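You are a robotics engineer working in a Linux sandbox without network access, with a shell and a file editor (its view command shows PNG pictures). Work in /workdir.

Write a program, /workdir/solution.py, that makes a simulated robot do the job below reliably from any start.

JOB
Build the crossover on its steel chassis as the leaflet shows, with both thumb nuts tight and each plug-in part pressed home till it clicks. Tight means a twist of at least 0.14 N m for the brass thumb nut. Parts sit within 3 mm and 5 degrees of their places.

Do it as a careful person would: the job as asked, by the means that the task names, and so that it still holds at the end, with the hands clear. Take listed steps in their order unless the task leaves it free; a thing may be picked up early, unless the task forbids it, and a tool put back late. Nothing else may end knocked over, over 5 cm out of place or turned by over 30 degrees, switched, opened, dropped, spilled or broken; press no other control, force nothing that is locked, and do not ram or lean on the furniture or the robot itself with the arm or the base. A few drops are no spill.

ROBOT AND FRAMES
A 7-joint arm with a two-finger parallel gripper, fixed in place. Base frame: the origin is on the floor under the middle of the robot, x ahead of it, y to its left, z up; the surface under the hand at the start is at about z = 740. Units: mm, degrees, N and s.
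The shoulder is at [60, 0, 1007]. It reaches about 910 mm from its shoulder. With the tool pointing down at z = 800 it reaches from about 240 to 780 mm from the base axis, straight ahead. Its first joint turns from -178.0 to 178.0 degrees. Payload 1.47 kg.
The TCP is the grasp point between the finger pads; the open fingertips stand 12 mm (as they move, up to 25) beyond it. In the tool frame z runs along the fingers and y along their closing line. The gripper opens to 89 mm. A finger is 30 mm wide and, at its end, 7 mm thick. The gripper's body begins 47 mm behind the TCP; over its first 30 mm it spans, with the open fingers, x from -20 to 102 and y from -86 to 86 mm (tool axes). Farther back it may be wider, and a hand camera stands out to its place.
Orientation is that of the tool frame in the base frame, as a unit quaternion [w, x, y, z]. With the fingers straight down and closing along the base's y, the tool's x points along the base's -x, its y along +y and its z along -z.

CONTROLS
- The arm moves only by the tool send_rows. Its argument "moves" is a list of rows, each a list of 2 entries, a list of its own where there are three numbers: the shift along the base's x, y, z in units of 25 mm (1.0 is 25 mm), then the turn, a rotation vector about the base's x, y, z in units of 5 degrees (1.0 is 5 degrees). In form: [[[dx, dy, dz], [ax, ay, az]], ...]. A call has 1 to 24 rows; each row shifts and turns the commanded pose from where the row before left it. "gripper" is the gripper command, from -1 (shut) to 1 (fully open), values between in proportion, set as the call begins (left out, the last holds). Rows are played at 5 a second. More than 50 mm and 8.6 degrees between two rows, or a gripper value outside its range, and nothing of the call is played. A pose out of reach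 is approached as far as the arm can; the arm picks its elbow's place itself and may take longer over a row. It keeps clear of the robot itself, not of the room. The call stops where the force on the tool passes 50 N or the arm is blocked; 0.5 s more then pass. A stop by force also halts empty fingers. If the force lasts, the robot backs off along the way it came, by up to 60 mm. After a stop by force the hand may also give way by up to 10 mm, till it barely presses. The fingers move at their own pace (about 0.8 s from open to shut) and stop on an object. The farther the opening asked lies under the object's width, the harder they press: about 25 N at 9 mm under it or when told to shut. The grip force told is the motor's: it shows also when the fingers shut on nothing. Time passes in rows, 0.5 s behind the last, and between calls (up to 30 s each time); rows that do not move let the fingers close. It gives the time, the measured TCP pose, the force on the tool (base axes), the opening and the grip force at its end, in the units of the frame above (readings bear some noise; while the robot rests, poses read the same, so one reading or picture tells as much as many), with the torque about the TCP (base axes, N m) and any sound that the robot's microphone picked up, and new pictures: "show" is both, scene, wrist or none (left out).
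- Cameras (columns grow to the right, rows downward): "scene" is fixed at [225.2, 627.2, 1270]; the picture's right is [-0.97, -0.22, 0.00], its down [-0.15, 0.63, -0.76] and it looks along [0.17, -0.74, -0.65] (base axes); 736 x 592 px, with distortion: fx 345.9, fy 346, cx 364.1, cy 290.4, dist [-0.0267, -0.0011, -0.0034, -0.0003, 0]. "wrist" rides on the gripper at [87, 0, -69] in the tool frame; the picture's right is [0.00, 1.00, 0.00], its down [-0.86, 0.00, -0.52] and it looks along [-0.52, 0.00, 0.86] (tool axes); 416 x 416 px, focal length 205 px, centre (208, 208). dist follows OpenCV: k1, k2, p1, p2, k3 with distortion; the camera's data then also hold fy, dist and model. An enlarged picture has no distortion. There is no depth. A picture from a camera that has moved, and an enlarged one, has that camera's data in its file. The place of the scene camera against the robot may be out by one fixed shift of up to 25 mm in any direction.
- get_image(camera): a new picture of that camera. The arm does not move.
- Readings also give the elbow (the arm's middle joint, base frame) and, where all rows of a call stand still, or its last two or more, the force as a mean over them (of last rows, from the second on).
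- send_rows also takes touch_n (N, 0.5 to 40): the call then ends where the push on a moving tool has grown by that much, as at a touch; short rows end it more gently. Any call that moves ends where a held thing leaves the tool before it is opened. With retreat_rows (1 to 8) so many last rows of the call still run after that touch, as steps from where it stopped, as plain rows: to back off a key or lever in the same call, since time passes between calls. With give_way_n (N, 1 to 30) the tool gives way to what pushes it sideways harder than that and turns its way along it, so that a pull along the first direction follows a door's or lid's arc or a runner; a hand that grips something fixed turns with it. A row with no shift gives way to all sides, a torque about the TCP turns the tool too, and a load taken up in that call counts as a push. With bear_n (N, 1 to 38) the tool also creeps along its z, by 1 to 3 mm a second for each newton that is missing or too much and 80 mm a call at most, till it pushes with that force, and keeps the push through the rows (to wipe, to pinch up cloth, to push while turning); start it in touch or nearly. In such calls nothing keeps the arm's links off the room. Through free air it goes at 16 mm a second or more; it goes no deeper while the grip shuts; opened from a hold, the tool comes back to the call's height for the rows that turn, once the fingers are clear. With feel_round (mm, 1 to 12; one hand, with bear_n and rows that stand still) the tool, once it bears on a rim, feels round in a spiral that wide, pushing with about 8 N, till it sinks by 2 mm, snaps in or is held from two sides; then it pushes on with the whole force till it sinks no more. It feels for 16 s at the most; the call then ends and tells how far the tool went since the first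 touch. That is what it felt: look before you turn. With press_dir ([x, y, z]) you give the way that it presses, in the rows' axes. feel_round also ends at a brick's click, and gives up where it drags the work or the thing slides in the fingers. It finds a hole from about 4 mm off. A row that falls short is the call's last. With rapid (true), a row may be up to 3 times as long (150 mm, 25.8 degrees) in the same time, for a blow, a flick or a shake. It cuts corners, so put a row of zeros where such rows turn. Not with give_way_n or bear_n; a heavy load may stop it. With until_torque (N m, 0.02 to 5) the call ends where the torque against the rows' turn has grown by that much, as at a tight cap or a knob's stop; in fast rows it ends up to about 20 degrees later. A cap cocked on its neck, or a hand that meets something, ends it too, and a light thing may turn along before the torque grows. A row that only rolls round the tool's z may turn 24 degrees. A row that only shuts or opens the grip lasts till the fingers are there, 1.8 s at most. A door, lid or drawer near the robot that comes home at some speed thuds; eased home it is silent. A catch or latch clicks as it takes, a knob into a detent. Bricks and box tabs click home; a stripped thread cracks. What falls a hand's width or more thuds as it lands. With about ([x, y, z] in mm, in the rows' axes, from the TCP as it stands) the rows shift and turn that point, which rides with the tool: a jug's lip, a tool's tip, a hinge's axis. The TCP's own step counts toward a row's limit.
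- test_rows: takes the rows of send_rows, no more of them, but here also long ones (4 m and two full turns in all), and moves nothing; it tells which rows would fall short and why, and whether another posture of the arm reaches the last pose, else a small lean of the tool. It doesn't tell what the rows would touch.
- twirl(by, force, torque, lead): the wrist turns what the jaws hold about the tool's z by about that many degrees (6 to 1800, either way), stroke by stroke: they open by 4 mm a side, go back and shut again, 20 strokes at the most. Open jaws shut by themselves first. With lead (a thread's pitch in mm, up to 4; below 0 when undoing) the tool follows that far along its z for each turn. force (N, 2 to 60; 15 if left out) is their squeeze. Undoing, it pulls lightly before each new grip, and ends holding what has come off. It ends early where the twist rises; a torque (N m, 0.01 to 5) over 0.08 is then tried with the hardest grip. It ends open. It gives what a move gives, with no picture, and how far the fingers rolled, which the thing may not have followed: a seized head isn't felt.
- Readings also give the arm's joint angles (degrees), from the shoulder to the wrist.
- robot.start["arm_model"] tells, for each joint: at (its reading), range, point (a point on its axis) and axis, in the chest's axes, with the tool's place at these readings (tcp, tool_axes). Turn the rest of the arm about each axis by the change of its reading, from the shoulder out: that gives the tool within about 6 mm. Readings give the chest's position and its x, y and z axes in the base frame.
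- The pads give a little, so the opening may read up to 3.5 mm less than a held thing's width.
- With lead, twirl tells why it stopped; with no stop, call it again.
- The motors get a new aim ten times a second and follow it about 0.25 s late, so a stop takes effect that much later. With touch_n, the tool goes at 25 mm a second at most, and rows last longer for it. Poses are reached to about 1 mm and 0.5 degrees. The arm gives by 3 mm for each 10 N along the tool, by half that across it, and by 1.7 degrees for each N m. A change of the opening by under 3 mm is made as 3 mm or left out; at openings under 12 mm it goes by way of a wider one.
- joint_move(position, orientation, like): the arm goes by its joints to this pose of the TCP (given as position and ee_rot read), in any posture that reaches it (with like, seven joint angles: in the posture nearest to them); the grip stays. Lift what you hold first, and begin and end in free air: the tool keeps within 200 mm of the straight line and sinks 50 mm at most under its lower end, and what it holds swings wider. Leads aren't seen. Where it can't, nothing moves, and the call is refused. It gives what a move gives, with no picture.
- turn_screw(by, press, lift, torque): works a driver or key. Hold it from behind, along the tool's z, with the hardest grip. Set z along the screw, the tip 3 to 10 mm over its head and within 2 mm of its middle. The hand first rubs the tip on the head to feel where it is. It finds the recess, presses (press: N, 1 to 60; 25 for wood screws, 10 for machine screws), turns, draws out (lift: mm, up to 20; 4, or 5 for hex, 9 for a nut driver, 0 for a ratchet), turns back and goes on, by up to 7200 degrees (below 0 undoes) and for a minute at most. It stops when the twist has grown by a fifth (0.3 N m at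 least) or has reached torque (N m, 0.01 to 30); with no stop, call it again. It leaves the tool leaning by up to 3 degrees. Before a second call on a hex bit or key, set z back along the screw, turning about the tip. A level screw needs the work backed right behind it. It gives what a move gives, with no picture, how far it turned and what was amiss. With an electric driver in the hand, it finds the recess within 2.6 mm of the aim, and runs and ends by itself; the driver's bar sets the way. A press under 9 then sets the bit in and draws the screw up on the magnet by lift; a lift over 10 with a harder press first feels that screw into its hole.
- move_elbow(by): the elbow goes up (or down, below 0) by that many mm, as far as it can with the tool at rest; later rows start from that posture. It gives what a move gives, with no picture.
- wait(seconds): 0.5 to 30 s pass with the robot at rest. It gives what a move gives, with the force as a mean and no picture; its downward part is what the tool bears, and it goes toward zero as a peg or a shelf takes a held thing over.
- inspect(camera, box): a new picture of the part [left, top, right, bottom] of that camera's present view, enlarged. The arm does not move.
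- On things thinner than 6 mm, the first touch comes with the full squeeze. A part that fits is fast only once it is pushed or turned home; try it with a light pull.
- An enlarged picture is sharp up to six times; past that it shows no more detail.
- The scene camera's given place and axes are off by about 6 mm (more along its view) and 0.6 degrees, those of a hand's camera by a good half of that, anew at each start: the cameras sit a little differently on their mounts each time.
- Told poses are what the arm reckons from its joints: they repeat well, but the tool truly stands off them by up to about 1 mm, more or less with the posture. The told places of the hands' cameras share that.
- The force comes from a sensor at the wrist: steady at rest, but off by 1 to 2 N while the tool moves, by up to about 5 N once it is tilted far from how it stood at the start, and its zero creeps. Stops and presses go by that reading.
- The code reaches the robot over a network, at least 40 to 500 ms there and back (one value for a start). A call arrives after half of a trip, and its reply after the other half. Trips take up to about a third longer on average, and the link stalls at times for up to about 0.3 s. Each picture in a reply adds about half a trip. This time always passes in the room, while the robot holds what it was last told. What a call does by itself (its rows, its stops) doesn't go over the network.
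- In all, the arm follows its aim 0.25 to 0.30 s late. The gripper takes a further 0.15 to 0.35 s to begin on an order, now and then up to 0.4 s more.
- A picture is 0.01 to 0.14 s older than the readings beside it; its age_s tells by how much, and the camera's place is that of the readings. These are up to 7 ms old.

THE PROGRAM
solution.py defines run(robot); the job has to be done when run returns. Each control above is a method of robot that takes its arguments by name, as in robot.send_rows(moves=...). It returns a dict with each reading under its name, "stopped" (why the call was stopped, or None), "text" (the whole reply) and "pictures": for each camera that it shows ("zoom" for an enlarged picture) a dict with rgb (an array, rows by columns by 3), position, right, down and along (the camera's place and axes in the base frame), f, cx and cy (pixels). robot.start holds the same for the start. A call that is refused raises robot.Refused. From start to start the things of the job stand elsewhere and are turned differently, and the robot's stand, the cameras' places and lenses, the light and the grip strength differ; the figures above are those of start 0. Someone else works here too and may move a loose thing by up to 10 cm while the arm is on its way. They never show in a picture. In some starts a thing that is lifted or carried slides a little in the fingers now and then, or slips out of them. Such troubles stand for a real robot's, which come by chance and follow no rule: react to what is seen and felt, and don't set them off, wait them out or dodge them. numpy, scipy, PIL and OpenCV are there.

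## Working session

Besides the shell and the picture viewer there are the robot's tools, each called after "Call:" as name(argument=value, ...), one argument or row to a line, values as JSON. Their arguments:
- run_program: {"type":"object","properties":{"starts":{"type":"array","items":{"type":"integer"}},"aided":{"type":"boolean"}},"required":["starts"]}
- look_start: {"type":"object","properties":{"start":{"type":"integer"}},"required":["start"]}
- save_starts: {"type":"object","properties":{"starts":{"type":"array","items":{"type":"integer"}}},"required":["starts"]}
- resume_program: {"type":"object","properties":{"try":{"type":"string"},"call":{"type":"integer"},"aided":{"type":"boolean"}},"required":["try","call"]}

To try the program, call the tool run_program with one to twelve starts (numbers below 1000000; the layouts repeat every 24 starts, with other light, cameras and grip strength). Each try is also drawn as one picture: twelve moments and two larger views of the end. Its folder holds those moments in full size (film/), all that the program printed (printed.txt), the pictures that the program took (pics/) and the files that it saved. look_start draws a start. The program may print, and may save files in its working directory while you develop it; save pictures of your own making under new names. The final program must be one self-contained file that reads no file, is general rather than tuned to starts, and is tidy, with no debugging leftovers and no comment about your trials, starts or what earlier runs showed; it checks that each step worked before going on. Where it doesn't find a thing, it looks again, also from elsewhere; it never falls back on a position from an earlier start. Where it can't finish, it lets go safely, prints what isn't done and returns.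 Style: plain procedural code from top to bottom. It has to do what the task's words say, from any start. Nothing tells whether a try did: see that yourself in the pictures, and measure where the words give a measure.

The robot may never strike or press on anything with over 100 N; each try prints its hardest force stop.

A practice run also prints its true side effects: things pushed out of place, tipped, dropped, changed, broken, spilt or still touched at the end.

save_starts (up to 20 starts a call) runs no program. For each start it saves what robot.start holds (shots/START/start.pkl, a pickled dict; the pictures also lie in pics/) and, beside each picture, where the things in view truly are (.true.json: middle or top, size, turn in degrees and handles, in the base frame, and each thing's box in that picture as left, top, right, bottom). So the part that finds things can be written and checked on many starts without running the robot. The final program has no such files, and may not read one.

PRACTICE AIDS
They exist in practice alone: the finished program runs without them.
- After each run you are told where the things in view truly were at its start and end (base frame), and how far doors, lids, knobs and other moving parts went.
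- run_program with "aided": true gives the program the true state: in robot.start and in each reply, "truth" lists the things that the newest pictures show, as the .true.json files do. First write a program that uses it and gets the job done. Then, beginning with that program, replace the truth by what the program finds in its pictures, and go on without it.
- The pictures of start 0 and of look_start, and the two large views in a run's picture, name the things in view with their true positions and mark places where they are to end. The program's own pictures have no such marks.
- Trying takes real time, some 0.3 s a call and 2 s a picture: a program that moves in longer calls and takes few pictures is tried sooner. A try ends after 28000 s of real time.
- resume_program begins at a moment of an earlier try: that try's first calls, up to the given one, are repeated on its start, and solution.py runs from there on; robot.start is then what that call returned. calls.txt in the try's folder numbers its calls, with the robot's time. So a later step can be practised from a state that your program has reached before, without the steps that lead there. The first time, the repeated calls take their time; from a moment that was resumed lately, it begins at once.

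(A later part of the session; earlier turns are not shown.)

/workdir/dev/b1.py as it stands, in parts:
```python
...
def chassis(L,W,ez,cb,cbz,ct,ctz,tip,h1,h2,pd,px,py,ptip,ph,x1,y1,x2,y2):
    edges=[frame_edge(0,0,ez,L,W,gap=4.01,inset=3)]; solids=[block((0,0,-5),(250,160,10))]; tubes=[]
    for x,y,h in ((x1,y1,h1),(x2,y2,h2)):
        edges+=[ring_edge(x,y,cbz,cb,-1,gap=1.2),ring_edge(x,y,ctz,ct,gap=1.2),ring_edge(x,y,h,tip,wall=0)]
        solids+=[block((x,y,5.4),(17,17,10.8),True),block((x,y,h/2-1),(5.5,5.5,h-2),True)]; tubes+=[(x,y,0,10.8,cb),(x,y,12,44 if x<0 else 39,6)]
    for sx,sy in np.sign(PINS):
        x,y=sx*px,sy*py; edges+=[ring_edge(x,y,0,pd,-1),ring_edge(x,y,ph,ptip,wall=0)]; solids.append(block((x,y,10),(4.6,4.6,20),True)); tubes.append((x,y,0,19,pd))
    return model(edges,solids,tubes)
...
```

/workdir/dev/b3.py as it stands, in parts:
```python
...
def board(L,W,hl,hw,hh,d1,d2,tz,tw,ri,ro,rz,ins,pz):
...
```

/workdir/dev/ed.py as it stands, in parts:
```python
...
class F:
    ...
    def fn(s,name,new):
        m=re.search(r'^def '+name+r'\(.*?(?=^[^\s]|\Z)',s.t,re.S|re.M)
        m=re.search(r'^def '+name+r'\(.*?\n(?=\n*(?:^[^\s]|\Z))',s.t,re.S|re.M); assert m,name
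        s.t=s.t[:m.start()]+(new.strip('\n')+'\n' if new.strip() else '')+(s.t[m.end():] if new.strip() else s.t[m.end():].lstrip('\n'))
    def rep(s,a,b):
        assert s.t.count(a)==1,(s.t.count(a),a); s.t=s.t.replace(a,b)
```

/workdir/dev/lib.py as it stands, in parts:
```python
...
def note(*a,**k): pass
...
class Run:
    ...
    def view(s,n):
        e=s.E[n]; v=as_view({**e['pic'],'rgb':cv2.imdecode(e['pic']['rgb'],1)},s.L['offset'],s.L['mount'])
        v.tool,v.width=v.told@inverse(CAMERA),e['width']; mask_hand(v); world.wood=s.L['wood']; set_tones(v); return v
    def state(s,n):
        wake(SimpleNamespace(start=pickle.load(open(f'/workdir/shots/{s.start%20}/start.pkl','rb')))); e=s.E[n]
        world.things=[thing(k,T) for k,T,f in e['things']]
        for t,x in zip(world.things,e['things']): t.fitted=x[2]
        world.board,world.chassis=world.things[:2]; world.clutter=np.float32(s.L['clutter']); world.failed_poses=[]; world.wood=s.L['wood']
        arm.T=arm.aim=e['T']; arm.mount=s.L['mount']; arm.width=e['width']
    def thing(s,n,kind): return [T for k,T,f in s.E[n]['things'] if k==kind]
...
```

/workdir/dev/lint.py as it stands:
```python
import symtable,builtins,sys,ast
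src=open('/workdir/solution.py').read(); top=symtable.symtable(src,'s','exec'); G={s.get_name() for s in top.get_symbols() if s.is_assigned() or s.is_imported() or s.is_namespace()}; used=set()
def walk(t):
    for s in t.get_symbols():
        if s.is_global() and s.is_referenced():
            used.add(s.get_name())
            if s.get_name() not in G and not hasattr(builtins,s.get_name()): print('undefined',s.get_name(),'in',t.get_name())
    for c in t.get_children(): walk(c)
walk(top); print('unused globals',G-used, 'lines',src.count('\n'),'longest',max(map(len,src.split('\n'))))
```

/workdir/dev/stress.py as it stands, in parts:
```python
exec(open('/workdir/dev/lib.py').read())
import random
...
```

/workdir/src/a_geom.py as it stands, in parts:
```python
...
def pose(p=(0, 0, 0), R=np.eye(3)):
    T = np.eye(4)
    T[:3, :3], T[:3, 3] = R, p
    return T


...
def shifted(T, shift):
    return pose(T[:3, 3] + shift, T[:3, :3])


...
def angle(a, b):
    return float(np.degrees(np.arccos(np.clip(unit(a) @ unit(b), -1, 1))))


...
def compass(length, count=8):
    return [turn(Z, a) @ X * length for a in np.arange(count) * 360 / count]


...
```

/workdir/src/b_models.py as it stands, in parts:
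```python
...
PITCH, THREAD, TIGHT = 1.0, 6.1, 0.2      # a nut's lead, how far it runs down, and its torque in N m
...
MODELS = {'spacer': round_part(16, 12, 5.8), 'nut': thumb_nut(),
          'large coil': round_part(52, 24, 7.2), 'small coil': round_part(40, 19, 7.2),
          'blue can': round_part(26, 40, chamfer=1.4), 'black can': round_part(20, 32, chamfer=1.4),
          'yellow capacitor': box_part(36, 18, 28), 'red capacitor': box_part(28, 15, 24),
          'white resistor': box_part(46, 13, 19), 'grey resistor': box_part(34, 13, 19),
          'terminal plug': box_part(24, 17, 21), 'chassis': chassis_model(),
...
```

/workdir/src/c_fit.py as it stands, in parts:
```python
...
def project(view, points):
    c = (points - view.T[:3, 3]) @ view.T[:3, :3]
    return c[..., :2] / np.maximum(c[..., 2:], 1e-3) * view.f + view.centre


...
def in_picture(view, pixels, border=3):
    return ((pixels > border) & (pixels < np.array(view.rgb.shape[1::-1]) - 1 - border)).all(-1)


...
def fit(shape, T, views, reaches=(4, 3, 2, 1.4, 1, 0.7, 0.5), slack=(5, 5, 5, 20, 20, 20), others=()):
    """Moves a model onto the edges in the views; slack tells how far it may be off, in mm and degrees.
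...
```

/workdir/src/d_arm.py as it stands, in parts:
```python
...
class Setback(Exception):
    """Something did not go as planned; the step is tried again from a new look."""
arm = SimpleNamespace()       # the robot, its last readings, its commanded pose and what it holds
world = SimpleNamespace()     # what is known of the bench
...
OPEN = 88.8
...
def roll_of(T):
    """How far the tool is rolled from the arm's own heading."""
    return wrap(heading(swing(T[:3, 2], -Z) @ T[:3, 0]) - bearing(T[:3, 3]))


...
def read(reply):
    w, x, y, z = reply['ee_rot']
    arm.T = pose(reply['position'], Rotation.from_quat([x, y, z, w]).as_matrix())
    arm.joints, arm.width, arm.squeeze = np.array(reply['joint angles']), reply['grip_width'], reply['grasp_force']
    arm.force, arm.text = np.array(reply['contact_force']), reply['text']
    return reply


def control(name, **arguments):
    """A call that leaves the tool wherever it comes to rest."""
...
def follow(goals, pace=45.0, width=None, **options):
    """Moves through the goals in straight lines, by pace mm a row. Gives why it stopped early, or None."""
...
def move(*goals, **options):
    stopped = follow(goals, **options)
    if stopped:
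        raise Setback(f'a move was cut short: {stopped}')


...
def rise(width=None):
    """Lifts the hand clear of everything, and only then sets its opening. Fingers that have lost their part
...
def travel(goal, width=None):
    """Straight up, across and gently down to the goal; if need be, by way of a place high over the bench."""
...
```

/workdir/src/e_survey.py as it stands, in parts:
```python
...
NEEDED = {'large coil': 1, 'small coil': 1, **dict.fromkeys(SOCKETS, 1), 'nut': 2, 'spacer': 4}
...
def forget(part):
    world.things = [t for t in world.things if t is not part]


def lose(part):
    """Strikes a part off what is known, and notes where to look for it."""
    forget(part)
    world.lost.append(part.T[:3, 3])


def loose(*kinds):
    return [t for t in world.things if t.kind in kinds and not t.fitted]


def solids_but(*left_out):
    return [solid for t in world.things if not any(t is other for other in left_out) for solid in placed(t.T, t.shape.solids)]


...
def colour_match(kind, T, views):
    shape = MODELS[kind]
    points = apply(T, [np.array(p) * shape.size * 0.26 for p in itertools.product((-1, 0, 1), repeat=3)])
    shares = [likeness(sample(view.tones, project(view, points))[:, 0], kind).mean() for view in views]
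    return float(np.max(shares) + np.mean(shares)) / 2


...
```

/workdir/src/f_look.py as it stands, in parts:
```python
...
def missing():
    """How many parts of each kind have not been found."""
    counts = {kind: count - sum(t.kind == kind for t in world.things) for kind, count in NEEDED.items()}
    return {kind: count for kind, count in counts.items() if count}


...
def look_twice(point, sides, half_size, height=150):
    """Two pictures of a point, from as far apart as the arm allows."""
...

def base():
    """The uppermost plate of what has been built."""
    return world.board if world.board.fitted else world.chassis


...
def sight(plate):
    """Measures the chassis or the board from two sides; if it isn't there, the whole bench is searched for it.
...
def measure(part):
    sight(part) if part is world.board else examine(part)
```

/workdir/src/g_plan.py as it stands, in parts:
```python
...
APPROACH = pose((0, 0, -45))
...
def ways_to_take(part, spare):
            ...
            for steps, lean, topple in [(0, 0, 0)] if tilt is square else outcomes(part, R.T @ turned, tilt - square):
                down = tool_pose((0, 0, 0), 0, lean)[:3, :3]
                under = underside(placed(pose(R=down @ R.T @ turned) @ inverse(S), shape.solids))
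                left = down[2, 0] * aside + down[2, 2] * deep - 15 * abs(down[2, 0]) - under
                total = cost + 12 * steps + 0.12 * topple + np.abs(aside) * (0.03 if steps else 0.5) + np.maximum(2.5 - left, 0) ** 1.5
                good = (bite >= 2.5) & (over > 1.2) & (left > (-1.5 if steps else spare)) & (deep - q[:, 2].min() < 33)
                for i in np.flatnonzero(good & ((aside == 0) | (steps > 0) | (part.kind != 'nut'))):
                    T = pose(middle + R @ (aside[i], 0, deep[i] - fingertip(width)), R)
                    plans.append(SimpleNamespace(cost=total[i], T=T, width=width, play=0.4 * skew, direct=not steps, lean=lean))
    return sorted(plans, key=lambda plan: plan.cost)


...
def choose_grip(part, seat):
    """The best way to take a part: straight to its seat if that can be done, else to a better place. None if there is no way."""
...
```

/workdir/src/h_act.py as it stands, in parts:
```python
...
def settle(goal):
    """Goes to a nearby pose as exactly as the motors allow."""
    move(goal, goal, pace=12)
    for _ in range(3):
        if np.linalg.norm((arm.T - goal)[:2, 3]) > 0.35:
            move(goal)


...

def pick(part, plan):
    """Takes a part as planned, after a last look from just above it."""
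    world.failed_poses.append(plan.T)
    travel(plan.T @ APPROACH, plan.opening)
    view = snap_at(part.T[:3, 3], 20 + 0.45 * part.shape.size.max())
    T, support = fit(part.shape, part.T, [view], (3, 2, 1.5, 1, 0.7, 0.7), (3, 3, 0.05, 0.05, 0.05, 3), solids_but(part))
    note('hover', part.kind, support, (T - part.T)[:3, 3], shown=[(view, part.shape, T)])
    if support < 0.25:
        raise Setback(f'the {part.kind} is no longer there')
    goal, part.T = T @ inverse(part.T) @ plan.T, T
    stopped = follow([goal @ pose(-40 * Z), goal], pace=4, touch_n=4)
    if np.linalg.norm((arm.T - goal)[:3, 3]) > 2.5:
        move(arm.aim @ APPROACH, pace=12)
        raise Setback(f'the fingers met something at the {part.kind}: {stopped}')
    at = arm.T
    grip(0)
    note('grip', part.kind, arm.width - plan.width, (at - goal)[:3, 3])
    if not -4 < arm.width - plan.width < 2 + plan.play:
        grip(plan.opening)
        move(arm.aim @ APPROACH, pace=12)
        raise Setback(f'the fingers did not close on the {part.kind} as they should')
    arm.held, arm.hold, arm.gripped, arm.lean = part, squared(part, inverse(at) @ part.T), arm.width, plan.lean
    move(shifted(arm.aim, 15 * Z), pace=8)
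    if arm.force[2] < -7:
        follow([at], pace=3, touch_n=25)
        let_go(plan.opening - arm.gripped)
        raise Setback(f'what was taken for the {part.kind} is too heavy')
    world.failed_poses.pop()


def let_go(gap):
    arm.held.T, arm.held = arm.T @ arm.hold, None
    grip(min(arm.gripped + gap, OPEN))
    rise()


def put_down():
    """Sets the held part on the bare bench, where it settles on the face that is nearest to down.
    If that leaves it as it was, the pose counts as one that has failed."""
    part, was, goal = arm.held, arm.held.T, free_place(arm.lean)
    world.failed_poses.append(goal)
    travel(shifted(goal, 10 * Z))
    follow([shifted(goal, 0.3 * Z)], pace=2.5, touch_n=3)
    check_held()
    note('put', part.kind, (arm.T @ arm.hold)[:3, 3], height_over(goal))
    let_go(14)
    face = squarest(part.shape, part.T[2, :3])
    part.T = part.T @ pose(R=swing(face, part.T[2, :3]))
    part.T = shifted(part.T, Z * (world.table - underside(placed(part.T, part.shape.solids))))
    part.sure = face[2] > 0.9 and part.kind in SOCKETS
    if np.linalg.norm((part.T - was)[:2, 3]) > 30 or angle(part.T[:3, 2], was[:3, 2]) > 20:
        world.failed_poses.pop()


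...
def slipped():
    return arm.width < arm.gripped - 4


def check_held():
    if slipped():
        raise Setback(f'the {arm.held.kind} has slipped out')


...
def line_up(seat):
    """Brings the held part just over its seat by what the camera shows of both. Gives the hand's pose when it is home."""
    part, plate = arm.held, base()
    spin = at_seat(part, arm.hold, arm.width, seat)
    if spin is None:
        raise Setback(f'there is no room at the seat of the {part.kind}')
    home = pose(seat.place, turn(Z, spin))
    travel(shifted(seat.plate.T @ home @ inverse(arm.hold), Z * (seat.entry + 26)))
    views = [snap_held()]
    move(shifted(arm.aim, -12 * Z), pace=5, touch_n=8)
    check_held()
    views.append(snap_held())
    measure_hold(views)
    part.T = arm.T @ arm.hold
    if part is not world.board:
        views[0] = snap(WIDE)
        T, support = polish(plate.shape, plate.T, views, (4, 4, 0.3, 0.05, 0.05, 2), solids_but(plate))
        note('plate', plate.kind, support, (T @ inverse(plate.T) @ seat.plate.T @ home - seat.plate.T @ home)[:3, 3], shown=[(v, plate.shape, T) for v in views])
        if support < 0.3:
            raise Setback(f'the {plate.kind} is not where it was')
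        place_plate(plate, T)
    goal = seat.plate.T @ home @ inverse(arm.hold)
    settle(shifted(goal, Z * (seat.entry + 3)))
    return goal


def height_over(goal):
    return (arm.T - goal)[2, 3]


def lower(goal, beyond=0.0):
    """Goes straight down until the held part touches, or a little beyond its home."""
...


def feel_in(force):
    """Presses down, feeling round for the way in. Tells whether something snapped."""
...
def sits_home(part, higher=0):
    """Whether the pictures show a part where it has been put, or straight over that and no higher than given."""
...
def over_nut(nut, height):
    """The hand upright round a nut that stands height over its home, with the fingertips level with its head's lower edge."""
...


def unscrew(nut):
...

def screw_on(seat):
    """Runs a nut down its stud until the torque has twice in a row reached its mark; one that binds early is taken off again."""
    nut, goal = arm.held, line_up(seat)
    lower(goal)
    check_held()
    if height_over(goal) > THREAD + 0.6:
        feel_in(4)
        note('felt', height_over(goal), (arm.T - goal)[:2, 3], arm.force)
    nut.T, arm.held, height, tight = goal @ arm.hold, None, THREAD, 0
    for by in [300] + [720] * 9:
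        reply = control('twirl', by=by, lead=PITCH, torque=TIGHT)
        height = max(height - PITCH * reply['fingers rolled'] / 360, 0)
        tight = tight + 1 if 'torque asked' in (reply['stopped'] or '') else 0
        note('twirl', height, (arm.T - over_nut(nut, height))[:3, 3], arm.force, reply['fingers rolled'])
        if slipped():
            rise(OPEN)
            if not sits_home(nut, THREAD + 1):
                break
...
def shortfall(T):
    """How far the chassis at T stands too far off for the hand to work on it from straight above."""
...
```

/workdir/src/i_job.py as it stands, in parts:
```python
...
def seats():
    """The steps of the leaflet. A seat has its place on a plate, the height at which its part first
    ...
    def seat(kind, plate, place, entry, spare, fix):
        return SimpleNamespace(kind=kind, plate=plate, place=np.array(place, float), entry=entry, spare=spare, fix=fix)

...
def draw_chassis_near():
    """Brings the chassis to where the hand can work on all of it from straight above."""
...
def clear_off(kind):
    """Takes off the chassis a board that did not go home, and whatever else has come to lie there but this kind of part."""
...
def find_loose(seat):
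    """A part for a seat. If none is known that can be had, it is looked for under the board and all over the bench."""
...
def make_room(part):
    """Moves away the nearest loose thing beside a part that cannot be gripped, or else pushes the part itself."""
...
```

View /tmp/m.png

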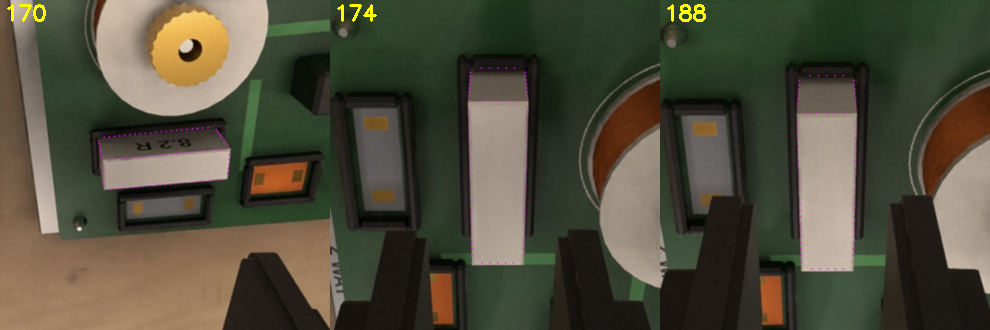

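```bash
cd /workdir; export OMP_NUM_THREADS=1 OPENBLAS_NUM_THREADS=1; python3 - <<'E'
import sys; sys.path.insert(0,'/workdir/dev')
from ed import F
with F('f_look.py') as f:
    f.rep("for kind, count in counts.items() if count}","for kind, count in counts.items() if count > 0}")
    f.rep('''def base():''','''def dropped_on(seat):
    """The part that has slipped from the fingers onto its seat, or None."""
    shape, home = MODELS[seat.kind], seat.plate.T @ pose(seat.place)
    views, built = look_twice(home[:3, 3], compass(60), 50, 135), solids_but(*loose(*NEEDED))
    fits = [fit(shape, shifted(home, Z * up), views, (3, 2, 1.5, 1, 0.7, 0.7), (1.5, 1.5, 2, 4, 4, 4), built) for up in (0, 3, 6, 9)]
    T, support = max(fits, key=lambda f: f[1])
    note('seat', seat.kind, support, colour_match(seat.kind, T, views), (T - home)[:3, 3], angle(T[:3, 2], Z), shown=[(v, shape, T) for v in views])
    if support < 0.4 or colour_match(seat.kind, T, views) < 0.15:
        return None
    for twin in [t for t in loose(seat.kind) if np.linalg.norm((t.T - T)[:3, 3]) < 12]:
        forget(twin)
    world.things.append(thing(seat.kind, T))
    return world.things[-1]


def base():''')
with F('g_plan.py') as f:
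    f.rep("T=T, width=width, play=0.4 * skew, direct=not steps, lean=lean))","T=T, width=width, bite=bite[i], play=0.4 * skew, direct=not steps, lean=lean))")
with F('h_act.py') as f:
    f.rep("    move(goal, goal, pace=12)\n","    move(goal, goal, pace=4, touch_n=8)\n")
    f.rep('''def pick(part, plan):
    """Takes a part as planned, after a last look from just above it."""''','''def grasp(part, plan):
    """Shuts the fingers on a part as planned, after a last look from just above it."""''')
    f.rep("if np.linalg.norm((arm.T - goal)[:3, 3]) > 2.5:\n        move(arm.aim @ APPROACH","if np.linalg.norm((arm.T - goal)[:3, 3]) > max(2.5, min(plan.bite - 4, 7)):\n        move(arm.aim @ APPROACH")
    f.rep('''    move(shifted(arm.aim, 15 * Z), pace=8)
    if arm.force[2] < -7:
        follow([at], pace=3, touch_n=25)
        let_go(plan.opening - arm.gripped)
        raise Setback(f'what was taken for the {part.kind} is too heavy')
    world.failed_poses.pop()
''','''    world.failed_poses.pop()


def pick(part, plan):
    grasp(part, plan)
    move(shifted(arm.aim, 15 * Z), pace=8)
    if arm.force[2] < -7:
        world.failed_poses.append(plan.T)
        follow([shifted(arm.aim, -15 * Z)], pace=3, touch_n=25)
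        let_go(plan.opening - arm.gripped)
        raise Setback(f'what was taken for the {part.kind} is too heavy')
''')
    f.rep("    travel(shifted(goal, 10 * Z))\n","    travel(shifted(goal, 24 * Z))\n")
    f.rep("    part, plate = arm.held, base()\n","    part, plate, seat.approached = arm.held, base(), True\n")
    f.fn('screw_on','''def screw_on(seat):
    """Stands a nut on the start of its stud's thread and runs it down."""
    goal = line_up(seat)
    lower(goal)
    check_held()
    if height_over(goal) > THREAD + 0.6:
        feel_in(4)
        note('felt', height_over(goal), (arm.T - goal)[:2, 3], arm.force)
    run_down(goal, THREAD)
''')
    f.rep('''def screw_on(seat):''','''def run_down(goal, height):
    """Turns the held nut, which stands height over its home, until the torque has twice in a row reached its mark.
    One that binds early is taken off again."""
    nut, arm.held, tight = arm.held, None, 0
    nut.T = goal @ arm.hold
    for by in [300] + [720] * 9:
        reply = control('twirl', by=by, lead=PITCH, torque=TIGHT)
        height = max(height - PITCH * reply['fingers rolled'] / 360, 0)
        tight = tight + 1 if 'torque asked' in (reply['stopped'] or '') else 0
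        note('twirl', height, (arm.T - over_nut(nut, height))[:3, 3], arm.force, reply['fingers rolled'])
        if slipped():
            rise(OPEN)
            if not sits_home(nut, THREAD + 1):
                break
            travel(pose(over_nut(nut, height)[:3, 3], goal[:3, :3]), arm.gripped + 10)
        elif tight < 2:
            move(over_nut(nut, height), pace=8)
        else:
            rise(OPEN)
            if sits_home(nut) or height < 1:
                return
            travel(pose(over_nut(nut, height)[:3, 3], goal[:3, :3]), arm.gripped + 10)
            unscrew(nut)
            raise Setback('the nut binds on its stud')
    lose(nut)
    raise Setback('the nut does not run down its stud')


def screw_on(seat):''')
with F('i_job.py') as f:
    f.rep("entry=entry, spare=spare, fix=fix)","entry=entry, spare=spare, fix=fix, approached=False)")
    f.fn('mount','''def fetch(part, seat):
    """Takes a part in a grip that suits its seat; if it has to be, the part is first set upright on the bench."""
    for _ in range(6):
        if part is world.board:
            sight(world.chassis)
        measure(part)
        plan = choose_grip(part, seat)
        if not plan:
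            make_room(part)
            continue
        note('plan', part.kind, part.T[:3, 2], plan.cost, plan.direct, plan.lean, roll_of(plan.T), angle(plan.T[:3, 2], -Z))
        pick(part, plan)
        if plan.direct:
            return
        put_down()
    raise Setback(f'the {part.kind} cannot be set upright')


def finish_in_place(part, seat):
    """A spacer or coil that has dropped home is left there, and a nut that stands on its stud is run down.
    Tells whether the part is fixed."""
    home = seat.plate.T @ pose(seat.place)
    height = (part.T - home)[2, 3]
    if angle(part.T[:3, 2], Z) > 4 or np.linalg.norm((part.T - home)[:2, 3]) > 2.5 or seat.fix is plug_in:
        return False
    part.T = shifted(home, Z * height)
    if seat.fix is slip_on:
        return height < 2.5
    plan = choose_grip(part, seat)
    if plan and plan.direct:
        grasp(part, plan)
        run_down(shifted(arm.T, -Z * height), height)
    return bool(plan and plan.direct)


def mount(seat):
    """Fixes a part on its seat; an earlier try may have left one there."""
    clear_off(seat.kind)
    if not world.board.fitted and shortfall(world.chassis.T) > 15:
        draw_chassis_near()
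    part = dropped_on(seat) if seat.approached and seat.kind in NEEDED else None
    if not part or not finish_in_place(part, seat):
        part = part or find_loose(seat)
        part.tries = max(part.tries, 1)
        fetch(part, seat)
        seat.fix(seat)
    part.fitted, world.searches, world.failed_poses = True, 0, []
''')
E
python3 dev/lint.py; cat > /tmp/b4.py <<'E'
exec(open('/workdir/dev/lib.py').read())
import collections
res=collections.defaultdict(list)
for name in ('019_start97','019_start104','019_start99','021_start108','021_start109','021_start111','021_start110','021_start107','019_start98','018_start77','018_start65'):
    R=Run(name); ns=[int(n[1]) for n in R.notes if n[2] in('examine','sight')]
    for n in ns[::2]:
        ks=sorted(k for k in R.E if k<=n)[-2:]; R.state(ks[-1]); views=None
        for i,seat in enumerate(seats()):
            if seat.kind=='board' or (seat.kind=='spacer')==world.board.fitted: continue
            home=seat.plate.T@pose(seat.place)
            if np.linalg.norm((R.E[ks[-1]]['T']-home)[:3,3])>200: continue
            views=views or [R.view(k) for k in ks]
            if not all(in_picture(v,project(v,home[:3,3]),60) for v in views): continue
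            there=[t for t in world.things if t.kind==seat.kind and t.fitted and np.linalg.norm((t.T-home)[:3,3])<5]
            built=solids_but(*loose(*NEEDED),*there); shape=MODELS[seat.kind]
            T,s=max((fit(shape,shifted(home,Z*up),views,(3,2,1.5,1,.7,.7),(1.5,1.5,2,4,4,4),built) for up in (0,3,6,9)),key=lambda f:f[1])
            res[seat.kind,bool(there)].append((round(s,2),round(colour_match(seat.kind,T,views),2),name[-3:],n))
for k,v in sorted(res.items()):
    v.sort(); print(k,len(v),[(float(a),float(b),c,d) for a,b,c,d in (v[:3] if k[1] else v[-3:])], 'mincol %.2f'%min(x[1] for x in v) if k[1] else '')
E
python3 /tmp/b4.py
```

```text
unused globals set() lines 1979 longest 284
('black can', False) 14 [(0.22, 0.23, 't97', 1149), (0.23, 0.17, 't97', 1270), (0.23, 0.23, 't97', 1048)] 
('blue can', False) 29 [(0.23, 0.4, '107', 647), (0.25, 0.3, '108', 492), (0.27, 0.52, '108', 634)] 
('blue can', True) 7 [(0.45, 0.58, 't77', 975), (0.53, 0.52, 't77', 579), (0.55, 0.44, 't77', 1139)] mincol 0.44
('grey resistor', False) 19 [(0.45, 0.38, 't77', 1167), (0.47, 0.41, 't77', 1083), (0.53, 0.41, 't77', 1103)] 
('grey resistor', True) 1 [(0.68, 0.61, 't99', 1044)] mincol 0.61
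('large coil', True) 9 [(0.41, 0.41, 't99', 1101), (0.43, 0.39, 't99', 1089), (0.48, 0.34, 't99', 1077)] mincol 0.34
('nut', False) 2 [(0.1, 0.0, '107', 491), (0.12, 0.0, 't65', 481)] 
('nut', True) 5 [(0.52, 0.8, 't97', 1225), (0.55, 0.75, 't99', 1077), (0.56, 0.71, 't99', 1101)] mincol 0.71
('red capacitor', False) 9 [(0.36, 0.47, 't65', 950), (0.37, 0.46, 't65', 930), (0.48, 0.73, 't65', 958)] 
('red capacitor', True) 3 [(0.54, 0.78, 't77', 967), (0.55, 0.66, 't99', 1012), (0.64, 0.72, 't99', 1044)] mincol 0.66
('small coil', False) 3 [(0.16, 0.02, '104', 669), (0.16, 0.02, '104', 681), (0.78, 0.78, '107', 491)] 
('small coil', True) 7 [(0.52, 0.13, 't77', 579), (0.55, 0.23, 't97', 1225), (0.59, 0.43, 't65', 930)] mincol 0.13
('spacer', False) 16 [(0.59, 0.73, '110', 176), (0.63, 0.7, '111', 208), (0.83, 0.74, '108', 198)] 
('spacer', True) 12 [(0.0, 0.0, '104', 554), (0.0, 0.0, 't99', 390), (0.16, 0.0, '110', 287)] mincol 0.00
('terminal plug', False) 6 [(0.2, 0.34, 't77', 1075), (0.27, 0.59, 't99', 1012), (0.37, 0.52, 't99', 1044)] 
('white resistor', False) 14 [(0.83, 0.84, '111', 806), (0.86, 0.81, '111', 792), (0.86, 0.84, '111', 826)] 
('white resistor', True) 4 [(0.66, 0.68, 't99', 1089), (0.73, 0.72, 't99', 1101), (0.78, 0.84, 't99', 1077)] mincol 0.68
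('yellow capacitor', False) 19 [(0.39, 0.72, 't97', 1270), (0.43, 0.66, '107', 760), (0.75, 0.81, '110', 675)] 
('yellow capacitor', True) 4 [(0.52, 0.76, 't77', 975), (0.61, 0.52, 't99', 1089), (0.64, 0.58, 't99', 1101)] mincol 0.52
```

```bash
cd /workdir && cat build.sh && wc -l src/*.py && cat src/i_job.py
```

```text
#!/bin/sh
cd /workdir; cat src/[a-z]*.py dev/log.py $1 > solution.py
  115 src/a_geom.py
  148 src/b_models.py
  175 src/c_fit.py
  290 src/d_arm.py
  230 src/e_survey.py
  290 src/f_look.py
  192 src/g_plan.py
  332 src/h_act.py
  195 src/i_job.py
 1967 total

# ---------------------------------------------------------------- the job

def seats():
    """The steps of the leaflet. A seat has its place on a plate, the height at which its part first
    meets it, and the height that the fingertips must leave free at the part's foot."""
    def seat(kind, plate, place, entry, spare, fix):
        return SimpleNamespace(kind=kind, plate=plate, place=np.array(place, float), entry=entry, spare=spare, fix=fix, approached=False)

    deck, steps = SPACER + BOARD, []
    steps += [seat('spacer', world.chassis, (x, y, SPACER / 2), PIN, 2, slip_on) for x, y in PINS]
    steps.append(seat('board', world.chassis, (0, 0, deck), STUDS['large coil'][2] - SPACER, 8, slip_on))
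    for kind, (x, y, top) in STUDS.items():
        steps.append(seat(kind, world.chassis, (x, y, deck + MODELS[kind].size[2] / 2), top - deck, 6, slip_on))
    for kind, (x, y, top) in STUDS.items():
        foot = deck + MODELS[kind].size[2]
        steps.append(seat('nut', world.chassis, (x, y, foot + MODELS['nut'].size[2] / 2), top - foot, 3.5, screw_on))
    steps += [seat(kind, world.board, (x, y, MODELS[kind].size[2] / 2), SOCKET, SOCKET + 3.5, plug_in) for kind, (x, y) in SOCKETS.items()]
    return steps


def set_aside(part):
    """Moves a loose thing to a free place; under the board more parts may come to light."""
    measure(part)
    was, plan = part.T[:3, 3], choose_grip(part, None)
    if not plan:
        raise Setback(f'the {part.kind} cannot be gripped where it lies')
    pick(part, plan)
    put_down()
    if part is world.board:
        world.uncovered = True
        world.things = [t for t in world.things if t.kind != 'spacer' or t.fitted or t.tries < 2]
        if missing():
            look_round(was, 190)


def draw_chassis_near():
    """Brings the chassis to where the hand can work on all of it from straight above."""
    sight(world.chassis)
    for _ in range(16):
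        world.kept_free = []
        if not shortfall(world.chassis.T):
            return
        at, pull, then, at_last = plan_drag()
        world.kept_free = [thing('chassis', then), thing('chassis', at_last)]
        for part in in_the_way(then):
            if np.linalg.norm((part.T - then)[:2, 3]) < np.linalg.norm((part.T - world.chassis.T)[:2, 3]) and choose_grip(part, None):
                set_aside(part)
        drag(at, pull, then)
    raise Setback('the chassis does not come nearer')


def clear_off(kind):
    """Takes off the chassis a board that did not go home, and whatever else has come to lie there but this kind of part."""
    if not world.board.fitted and world.board.score < FAINT:
        sight(world.board)
    if not world.board.fitted and perched(world.board.T):
        set_aside(world.board)
    for stray in [t for t in loose(*NEEDED) if t.kind != kind and perched(t.T)]:
        stray.tries += 1
        forget(stray) if stray.tries > 2 else set_aside(stray)


def find_loose(seat):
    """A part for a seat. If none is known that can be had, it is looked for under the board and all over the bench."""
    if seat.kind == 'spacer' and not world.uncovered and all(t.tries > 1 for t in loose('spacer')):
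        set_aside(world.board)
    if not loose(seat.kind):
        look_everywhere()
    if not loose(seat.kind):
        world.uncovered = world.searches % 3 > 0
        raise Setback(f'no {seat.kind} is to be seen')
    part = max(loose(seat.kind), key=lambda t: t.score - 0.15 * t.tries + perched(t.T))
    part.tries += 1
    if part.kind in NEEDED and part.tries > 4:
        lose(part)
        raise Setback(f'that may not be the {part.kind}')
    return part


def make_room(part):
    """Moves away the nearest loose thing beside a part that cannot be gripped, or else pushes the part itself."""
    gaps = [(distance(placed(t.T, t.shape.solids), part.T[None, :3, 3])[0], t) for t in loose('board', *NEEDED) if t is not part]
    for gap, other in sorted(gaps, key=lambda pair: pair[0]):
        if gap < 80 and choose_grip(other, None):
            return set_aside(other)
    push_free(part)


def fetch(part, seat):
    """Takes a part in a grip that suits its seat; if it has to be, the part is first set upright on the bench."""
    for _ in range(6):
        if part is world.board:
            sight(world.chassis)
        measure(part)
        plan = choose_grip(part, seat)
        if not plan:
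            make_room(part)
            continue
        note('plan', part.kind, part.T[:3, 2], plan.cost, plan.direct, plan.lean, roll_of(plan.T), angle(plan.T[:3, 2], -Z))
        pick(part, plan)
        if plan.direct:
            return
        put_down()
    raise Setback(f'the {part.kind} cannot be set upright')


def finish_in_place(part, seat):
    """A spacer or coil that has dropped home is left there, and a nut that stands on its stud is run down.
    Tells whether the part is fixed."""
    home = seat.plate.T @ pose(seat.place)
    height = (part.T - home)[2, 3]
    if angle(part.T[:3, 2], Z) > 4 or np.linalg.norm((part.T - home)[:2, 3]) > 2.5 or seat.fix is plug_in:
        return False
    part.T = shifted(home, Z * height)
    if seat.fix is slip_on:
        return height < 2.5
    plan = choose_grip(part, seat)
    if plan and plan.direct:
        grasp(part, plan)
        run_down(shifted(arm.T, -Z * height), height)
    return bool(plan and plan.direct)


def mount(seat):
    """Fixes a part on its seat; an earlier try may have left one there."""
    clear_off(seat.kind)
    if not world.board.fitted and shortfall(world.chassis.T) > 15:
        draw_chassis_near()
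    part = dropped_on(seat) if seat.approached and seat.kind in NEEDED else None
    if not part or not finish_in_place(part, seat):
        part = part or find_loose(seat)
        part.tries = max(part.tries, 1)
        fetch(part, seat)
        seat.fix(seat)
    part.fitted, world.searches, world.failed_poses = True, 0, []


def recover():
    """After a setback: frees the hand, and looks for what has been moved or dropped."""
    if arm.held:
        grip(0)
        if not slipped():
            put_down()
            sight(base())
        else:
            part, arm.held, T = arm.held, None, arm.T @ arm.hold
            part.T, part.score = shifted(T, Z * (world.table + (50 if perched(T) else 10) - T[2, 3])), 0.0
            if part is not world.board:
                lose(part)
            rise()
            follow([shifted(arm.aim, 40 * Z)], pace=20)
    while world.lost:
        look_round(world.lost.pop(), 260)


def persist(step, *arguments):
    """Does a step, trying again after each setback. Tells whether it was done."""
    for _ in range(10):
        try:
            recover()
            step(*arguments)
            return True
        except Setback as setback:
            note('SETBACK', setback)
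            print(f'Setback: {setback}.')
    return False


def get_ready():
    first = station(*STATIONS[2])
    swing_to(first, posture(first))
    calibrate_camera()
    survey()
    note('found', [(t.kind, t.score) for t in world.things], missing())


def stand_clear():
    """Lifts the hand away; a part for which no place was found is first lowered until it rests on something."""
    if not persist(rise, OPEN) and arm.held:
        follow([shifted(arm.aim, Z * (world.table - underside(placed(arm.aim @ arm.hold, arm.held.shape.solids))))], pace=5, touch_n=3)
        follow([arm.aim], width=arm.gripped + 14)
    follow([shifted(raised(arm.aim), 80 * Z)], pace=20)


def run(robot):
    wake(robot)
    undone = ['everything']
    if persist(get_ready) and persist(draw_chassis_near):
        steps = seats()
        while steps and persist(mount, steps[0]):
            steps.pop(0)
        undone = [seat.kind for seat in steps]
    stand_clear()
    print('Not done: ' + ', '.join(undone) if undone else 'The crossover is built.')
```

```bash
cd /workdir && cat src/f_look.py
```

```text
# ---------------------------------------------------------------- looking

STATIONS = ([(545 + 45 * (abs(y) < 300), y, 25) for y in range(-270, 451, 180)]
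            + [(460, y, 5) for y in range(540, -361, -180)])      # x, y and tilt of the hand


def station(x, y, tilt, height=270):
    """A pose to look from, drawn in towards the robot as far as the arm needs."""
    poses = [tool_pose((x * share, y * share, world.table + height), 0, tilt) for share in np.arange(1, 0.7, -0.03)]
    return next((T for T in poses if posture(raised(T)) is not None), poses[-1])


def calibrate_camera():
    """Finds how the camera sits on its mount, from the outlines of the open fingers against the bench."""
    lines = [((-11, 44.6, 11), (11, 44.6, 11)), ((-15, 44.6, 7), (-15, 44.6, -22)),
             ((14.8, 47.6, 10.7), (14.8, 50.6, 10.7)), ((14.8, 52, 9), (14.8, 52, -4))]
    fingers = model([line_edge(*np.multiply(line, (1, side, 1)), X, X, 0.7) for line in lines for side in (-1, 1)], [])
    views, slack = [], (5, 5, 5, 0.03, 0.03, 0.03)
    for x, y, tilt in STATIONS[2::-1]:
        travel(station(x, y, tilt), OPEN)
        for side in (-1, 1):
            views.append(snap_at(apply(arm.T, (0, 45 * side, 0)), 42))
            views[-1].T, views[-1].masked = CAMERA, views[-1].masked * 0
    guesses = itertools.product((-8, -4, 0, 4, 8), (-6, -3, 0, 3, 6), (-8, -4, 0, 4, 8))
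    rough = sorted((fit(fingers, pose(guess), views[:4], (3, 2, 1), slack) for guess in guesses), key=lambda f: -f[1])
    T, support = max((fit(fingers, T, views, (1.5, 1, 0.7, 0.7, 0.5), slack) for T, _ in rough[:8]), key=lambda f: f[1])
    note('calib', support, T[:3, 3])
    if support < 0.45:
        raise Setback('the fingers cannot be made out in the pictures')
    arm.mount = inverse(T @ CAMERA) @ CAMERA


def tour(stations):
    views = []
    for place in stations:
        travel(station(*place), OPEN)
        views.append(snap((88, 0, 328, 240)))
    return views


def toned(views):
    for view in views:
        set_tones(view)
    return views


def missing():
    """How many parts of each kind have not been found."""
    counts = {kind: count - sum(t.kind == kind for t in world.things) for kind, count in NEEDED.items()}
    return {kind: count for kind, count in counts.items() if count > 0}


def plates_area():
    return footprints([world.chassis], 6) | footprints([world.board], -4)


def gather(views, area, trusted=1.0):
    """Adds the missing parts that some views show to what is known; a find that scores less than trusted has to stand a close look.
    The chassis and the board, where much looks like a part, are searched last."""
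    for patch, floor in ((area & ~plates_area(), world.table), (area & plates_area(), base().T[2, 3] + 5)):
        for part in find_parts(missing(), views, patch, floor + 15):
            if part.kind in missing() and stands_free(part, world.things):
                try:
                    if part.score > trusted or (look_closely(part) and stands_free(part, world.things)):
                        world.things.append(part)
                except Setback:
                    rise()


def survey():
    """Looks over the whole bench and finds all that is in view."""
    views = tour(STATIONS)
    world.wood, world.things = wood_colour(views), []
    layers = [from_above(view, world.table + 10) for view in toned(views)]
    for kind in ('board', 'chassis', *MATS):
        world.things.append(find_plate(kind, views, layers, world.things))
    world.board, world.chassis = world.things[:2]
    world.chassis.fitted = True
    map_clutter(layers)
    gather(views, ~plates_area(), CLEAR)


def look_round(point, reach):
    """Looks for the missing parts within reach of a point."""
    x = np.clip(point[0] - 40, 430, 560)
    views = toned(tour([(x, np.clip(point[1], -330, 480) + side * 70, np.clip((point[0] - 480) / 10, 0, 25)) for side in (-1, 1)]))
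    gather(views, np.linalg.norm(CELLS - point[:2], axis=2) < reach)


def look_everywhere():
    """Looks for the missing parts all over the bench, each time from other places and with less doubt."""
    aside, height = (90, 0, 45)[world.searches % 3], (270, 220)[world.searches % 2]
    views = toned(tour([(x + 10, y - aside, tilt + 5, height) for x, y, tilt in [(560, 600, 20), *STATIONS]]))
    gather(views, np.full(CELLS.shape[:2], True))
    world.searches += 1


def look_at(point, sides, half_size, height=150):
    """A picture of a point from above, with the camera off to whichever of the sides is easiest."""
    choices, now = [], roll_of(arm.aim)
    for side, roll, tilt in itertools.product(sides, (now, *range(-140, 141, 20)), (0, 15, 30, 45)):
        eye = point + side + height * Z
        T = tool_pose(eye, bearing(eye) + roll, tilt) @ pose(-CAMERA[:3, 3])
        u, v, depth = apply(inverse(T @ CAMERA), point)
        if max(abs(u), -v) < depth - half_size and v < 0.12 * depth:
            high = raised(T)
            cost = abs(roll - now) + 0.3 * abs(roll) + 2 * tilt + 3 * (high - T)[2, 3] + 0.2 * np.linalg.norm((T - arm.aim)[:3, 3])
            choices.append((cost, high))
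    for _, T in sorted(choices, key=lambda choice: choice[0]):
        if posture(T) is not None:
            travel(T, OPEN)
            return toned([snap_at(point, half_size)])[0]
    raise Setback('there is no place to look from')


def look_twice(point, sides, half_size, height=150):
    """Two pictures of a point, from as far apart as the arm allows."""
    first = look_at(point, sides, half_size, height)
    others = [side for side in compass(55, 12) if np.linalg.norm((point + side - first.T[:3, 3])[:2]) > 100]
    try:
        return [first, look_at(point, others, half_size, height)]
    except Setback:
        return [first, look_at(point, compass(70), half_size, height + 25)]


def facing(part, view, normal):
    """How squarely a view sees the face of a part that has this normal."""
    return float(unit(apply(inverse(part.T), view.T[:3, 3]) - normal * part.shape.size / 2) @ normal)


def face_colours(part, view, points):
    return np.log(sample(view.rgb, project(view, apply(part.T, points))) + 12.0)


def top_evidence(part, view):
    """Above 0 where a view shows that a part's z points to its top, below 0 where to its bottom.
    The print on a box sits nearer its top; a can's top bears a disc, and the plug's two screws."""
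    length, width, height = part.shape.size
    if part.kind in PRINTED:
        side = max(Y, -Y, key=lambda normal: facing(part, view, normal))
        rows = np.linspace(-height / 2 + 2, height / 2 - 2, 24)
        grid = [[(x, side[1] * width / 2, z) for x in np.arange(-length / 2 + 3, length / 2 - 3, 0.4)] for z in rows]
        ink = np.linalg.norm(np.diff(face_colours(part, view, grid), axis=1), axis=2).mean(1)
        plain = np.percentile(ink, 20) + 1e-3
        ink = np.maximum(ink - 1.3 * plain, 0)
        return np.clip(ink @ rows / (ink.sum() + 3 * plain) / 1.5, -1, 1) * np.clip(4 * facing(part, view, side) - 0.8, 0, 1)
    end, ring = max(Z, -Z, key=lambda normal: facing(part, view, normal)), np.array(compass(1, 12))
    if part.shape.is_round:
        marks, plain = ring * 0.17 * length, ring * 0.39 * length
    else:
        marks, plain = np.r_[ring - 5.5 * X, ring + 5.5 * X], np.r_[ring - 5 * Y, ring + 5 * Y, ring]
    marks, plain = (np.median(face_colours(part, view, points + end * height / 2)[:, 0], 0) for points in (marks, plain))
    marked = np.clip((np.linalg.norm(marks - plain) - 0.28) / 0.14, -1, 1)
    return end[2] * marked * np.clip(5 * facing(part, view, end) - 1.2, 0, 1)


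def telling_sides(part):
    """From where to look at a part so as to tell its top from its bottom."""
    normal = part.T[:3, 1 if part.kind in PRINTED else 2]
    if part.kind not in SOCKETS or part.sure or abs(normal[2]) > 0.7:
        return compass(65)
    return [turn(Z, by) @ unit(normal * (1, 1, 0)) * 100 for by in (-20, 0, 20, 160, 180, 200)]


def find_top(part, views):
    """Turns a part's pose so that its z points to its top; a spacer or coil may go either way up."""
    evidence = part.T[2, 2] if part.kind != 'nut' else 1
    if part.kind in SOCKETS:
        evidence = sum(top_evidence(part, view) for view in views) + part.sure * part.T[2, 2] * (abs(part.T[2, 2]) > 0.9)
        for _ in range(2):
            if abs(evidence) < 0.7:
                part.sure = False
                sides = [side for side in telling_sides(part) if np.linalg.norm((part.T[:3, 3] + side - views[-1].T[:3, 3])[:2]) > 60]
                views = views + [look_at(part.T[:3, 3], sides, 50, 135)]
                evidence += top_evidence(part, views[-1])
    if evidence < 0:
        part.T = part.T @ pose(R=turn(X, 180))


def on_floor(shape, T):
    """A pose set exactly on the bench or the mat, if it is near that height."""
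    gaps = np.array(floors_near(T[:3, 3])) - underside(placed(T, shape.solids))
    gap = gaps[np.abs(gaps).argmin()]
    return shifted(T, Z * gap * (abs(gap) < 3.2))


def rested(part, views):
    """A part's pose, laid flat unless the pictures clearly show that it leans; shadows can feign a slight lean."""
    up = part.T[2, :3]
    face = squarest(part.shape, up)
    flat = on_floor(part.shape, part.T @ pose(R=swing(face, up)))
    if 4 < angle(face, up) < 15:
        flat, support = fit(part.shape, flat, views, (1.5, 1, 0.7, 0.5, 0.5), (3, 3, 1, 0.05, 0.05, 10))
        if support > part.support - (0.25 if angle(face, up) < 9 else 0.05):
            return on_floor(part.shape, flat)
    return flat if angle(face, up) <= 4 else on_floor(part.shape, part.T)


def look_closely(part):
    """Measures a loose part, and those next to it, from close by. Gives the views, or None if it is not there."""
    point = part.T[:3, 3]
    views = look_twice(point, telling_sides(part), 62)
    seen = recognise(part.kind, views, point, 13.5, 1.0)
    if np.linalg.norm((seen.T - part.T)[:2, 3]) > 7:
        seen = max(seen, recognise(part.kind, views, seen.T[:3, 3], 13.5, 1.0), key=lambda t: t.score)
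    note('examine', part.kind, seen.score, seen.T[:3, 3], seen.T[:3, 2], seen.support, shown=[(v, seen.shape, seen.T) for v in views])
    new_on_top = perched(seen.T) and not (part.tries and perched(part.T))
    enough = (CLEAR if new_on_top else 0.35 if part.kind == 'spacer' else FAINT) * (1 - 0.08 * min(world.searches, 4))
    if seen.support < enough or seen.score < 0.3 * seen.support or not stands_free(seen, [t for t in world.things if t.fitted]):
        return None
    part.T, part.score = rested(seen, views), seen.score
    for other in [t for t in loose(*NEEDED) if t is not part and np.linalg.norm(t.T[:3, 3] - point) < 55]:
        seen = recognise(other.kind, views, other.T[:3, 3], 13.5, 1.0)
        if seen.score > 0.3 and stands_free(seen, [t for t in world.things if t.fitted or t is part]):
            other.T, other.score = rested(seen, views), seen.score
    return views


def examine(part):
    views = look_closely(part)
    if not views:
        lose(part)
        raise Setback(f'the {part.kind} is not where it was')
    find_top(part, views)


def dropped_on(seat):
    """The part that has slipped from the fingers onto its seat, or None."""
    shape, home = MODELS[seat.kind], seat.plate.T @ pose(seat.place)
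    views, built = look_twice(home[:3, 3], compass(60), 50, 135), solids_but(*loose(*NEEDED))
    fits = [fit(shape, shifted(home, Z * up), views, (3, 2, 1.5, 1, 0.7, 0.7), (1.5, 1.5, 2, 4, 4, 4), built) for up in (0, 3, 6, 9)]
    T, support = max(fits, key=lambda f: f[1])
    note('seat', seat.kind, support, colour_match(seat.kind, T, views), (T - home)[:3, 3], angle(T[:3, 2], Z), shown=[(v, shape, T) for v in views])
    if support < 0.4 or colour_match(seat.kind, T, views) < 0.15:
        return None
    for twin in [t for t in loose(seat.kind) if np.linalg.norm((t.T - T)[:3, 3]) < 12]:
        forget(twin)
    world.things.append(thing(seat.kind, T))
    return world.things[-1]


def base():
    """The uppermost plate of what has been built."""
    return world.board if world.board.fitted else world.chassis


def place_plate(plate, T):
    """Takes a new pose of the chassis or the board; what has been built moves as one, and stays level."""
    if plate.fitted:
        T = pose((*T[:2, 3], plate.T[2, 3]), turn(Z, heading(T[:3, 0])))
    change = T @ inverse(plate.T)
    for t in world.things:
        if t is plate or (t.fitted and plate.fitted):
            t.T = change @ t.T


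def sight(plate):
    """Measures the chassis or the board from two sides; if it isn't there, the whole bench is searched for it.
    Which way round it lies is settled by the lead that one way has gained over all looks."""
    slack = (9, 9, 0.5, 0.05, 0.05, 9) if plate.fitted else (9, 9, 5, 5, 5, 9)
    for afresh in (False, True):
        if afresh:
            views, plate.lead = toned(tour(STATIONS)), 0.0
            known = [world.board] if plate is world.chassis else []
            place_plate(plate, find_plate(plate.kind, views, [from_above(view, world.table + 10) for view in views], known).T)
        views, best = look_twice(plate.T[:3, 3], compass(60), 135, 210), [(plate.T, 0.0)] * 2
        for shift, by in itertools.product([0 * X, *compass(11, 6)], (0, 6, -6)):
            for way in (0, 1):
                guess = plate.T @ pose(shift, turn(Z, by + 180 * way))
                found = fit(plate.shape, guess, views, (7, 5, 4, 3, 2, 1.4, 1, 0.8, 0.8), slack, solids_but(plate))
                best[way] = max(best[way], found, key=lambda f: f[1])
            if max(support for _, support in best) > 0.48:
                break
        else:
            if not plate.fitted:
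                found = polish(plate.shape, by_sockets(views, plate.T), views, slack, solids_but(plate))
                way = int(found[0][:3, 0] @ plate.T[:3, 0] < 0)
                best[way] = max(best[way], found, key=lambda f: f[1])
        lead = plate.lead + best[0][1] - best[1][1]
        T, plate.score = polish(plate.shape, best[int(lead < 0)][0], views, slack, solids_but(plate))
        note('sight', plate.kind, plate.score, best[0][1], best[1][1], T[:3, 3], (T - plate.T)[:3, 3], heading(T[:3, 0]), T[:3, 2], shown=[(v, plate.shape, T) for v in views])
        if plate.score > FAINT:
            plate.lead = min(abs(lead), 0.2)
            return place_plate(plate, T)
    raise Setback(f'the {plate.kind} is not to be seen')


def measure(part):
    sight(part) if part is world.board else examine(part)
```

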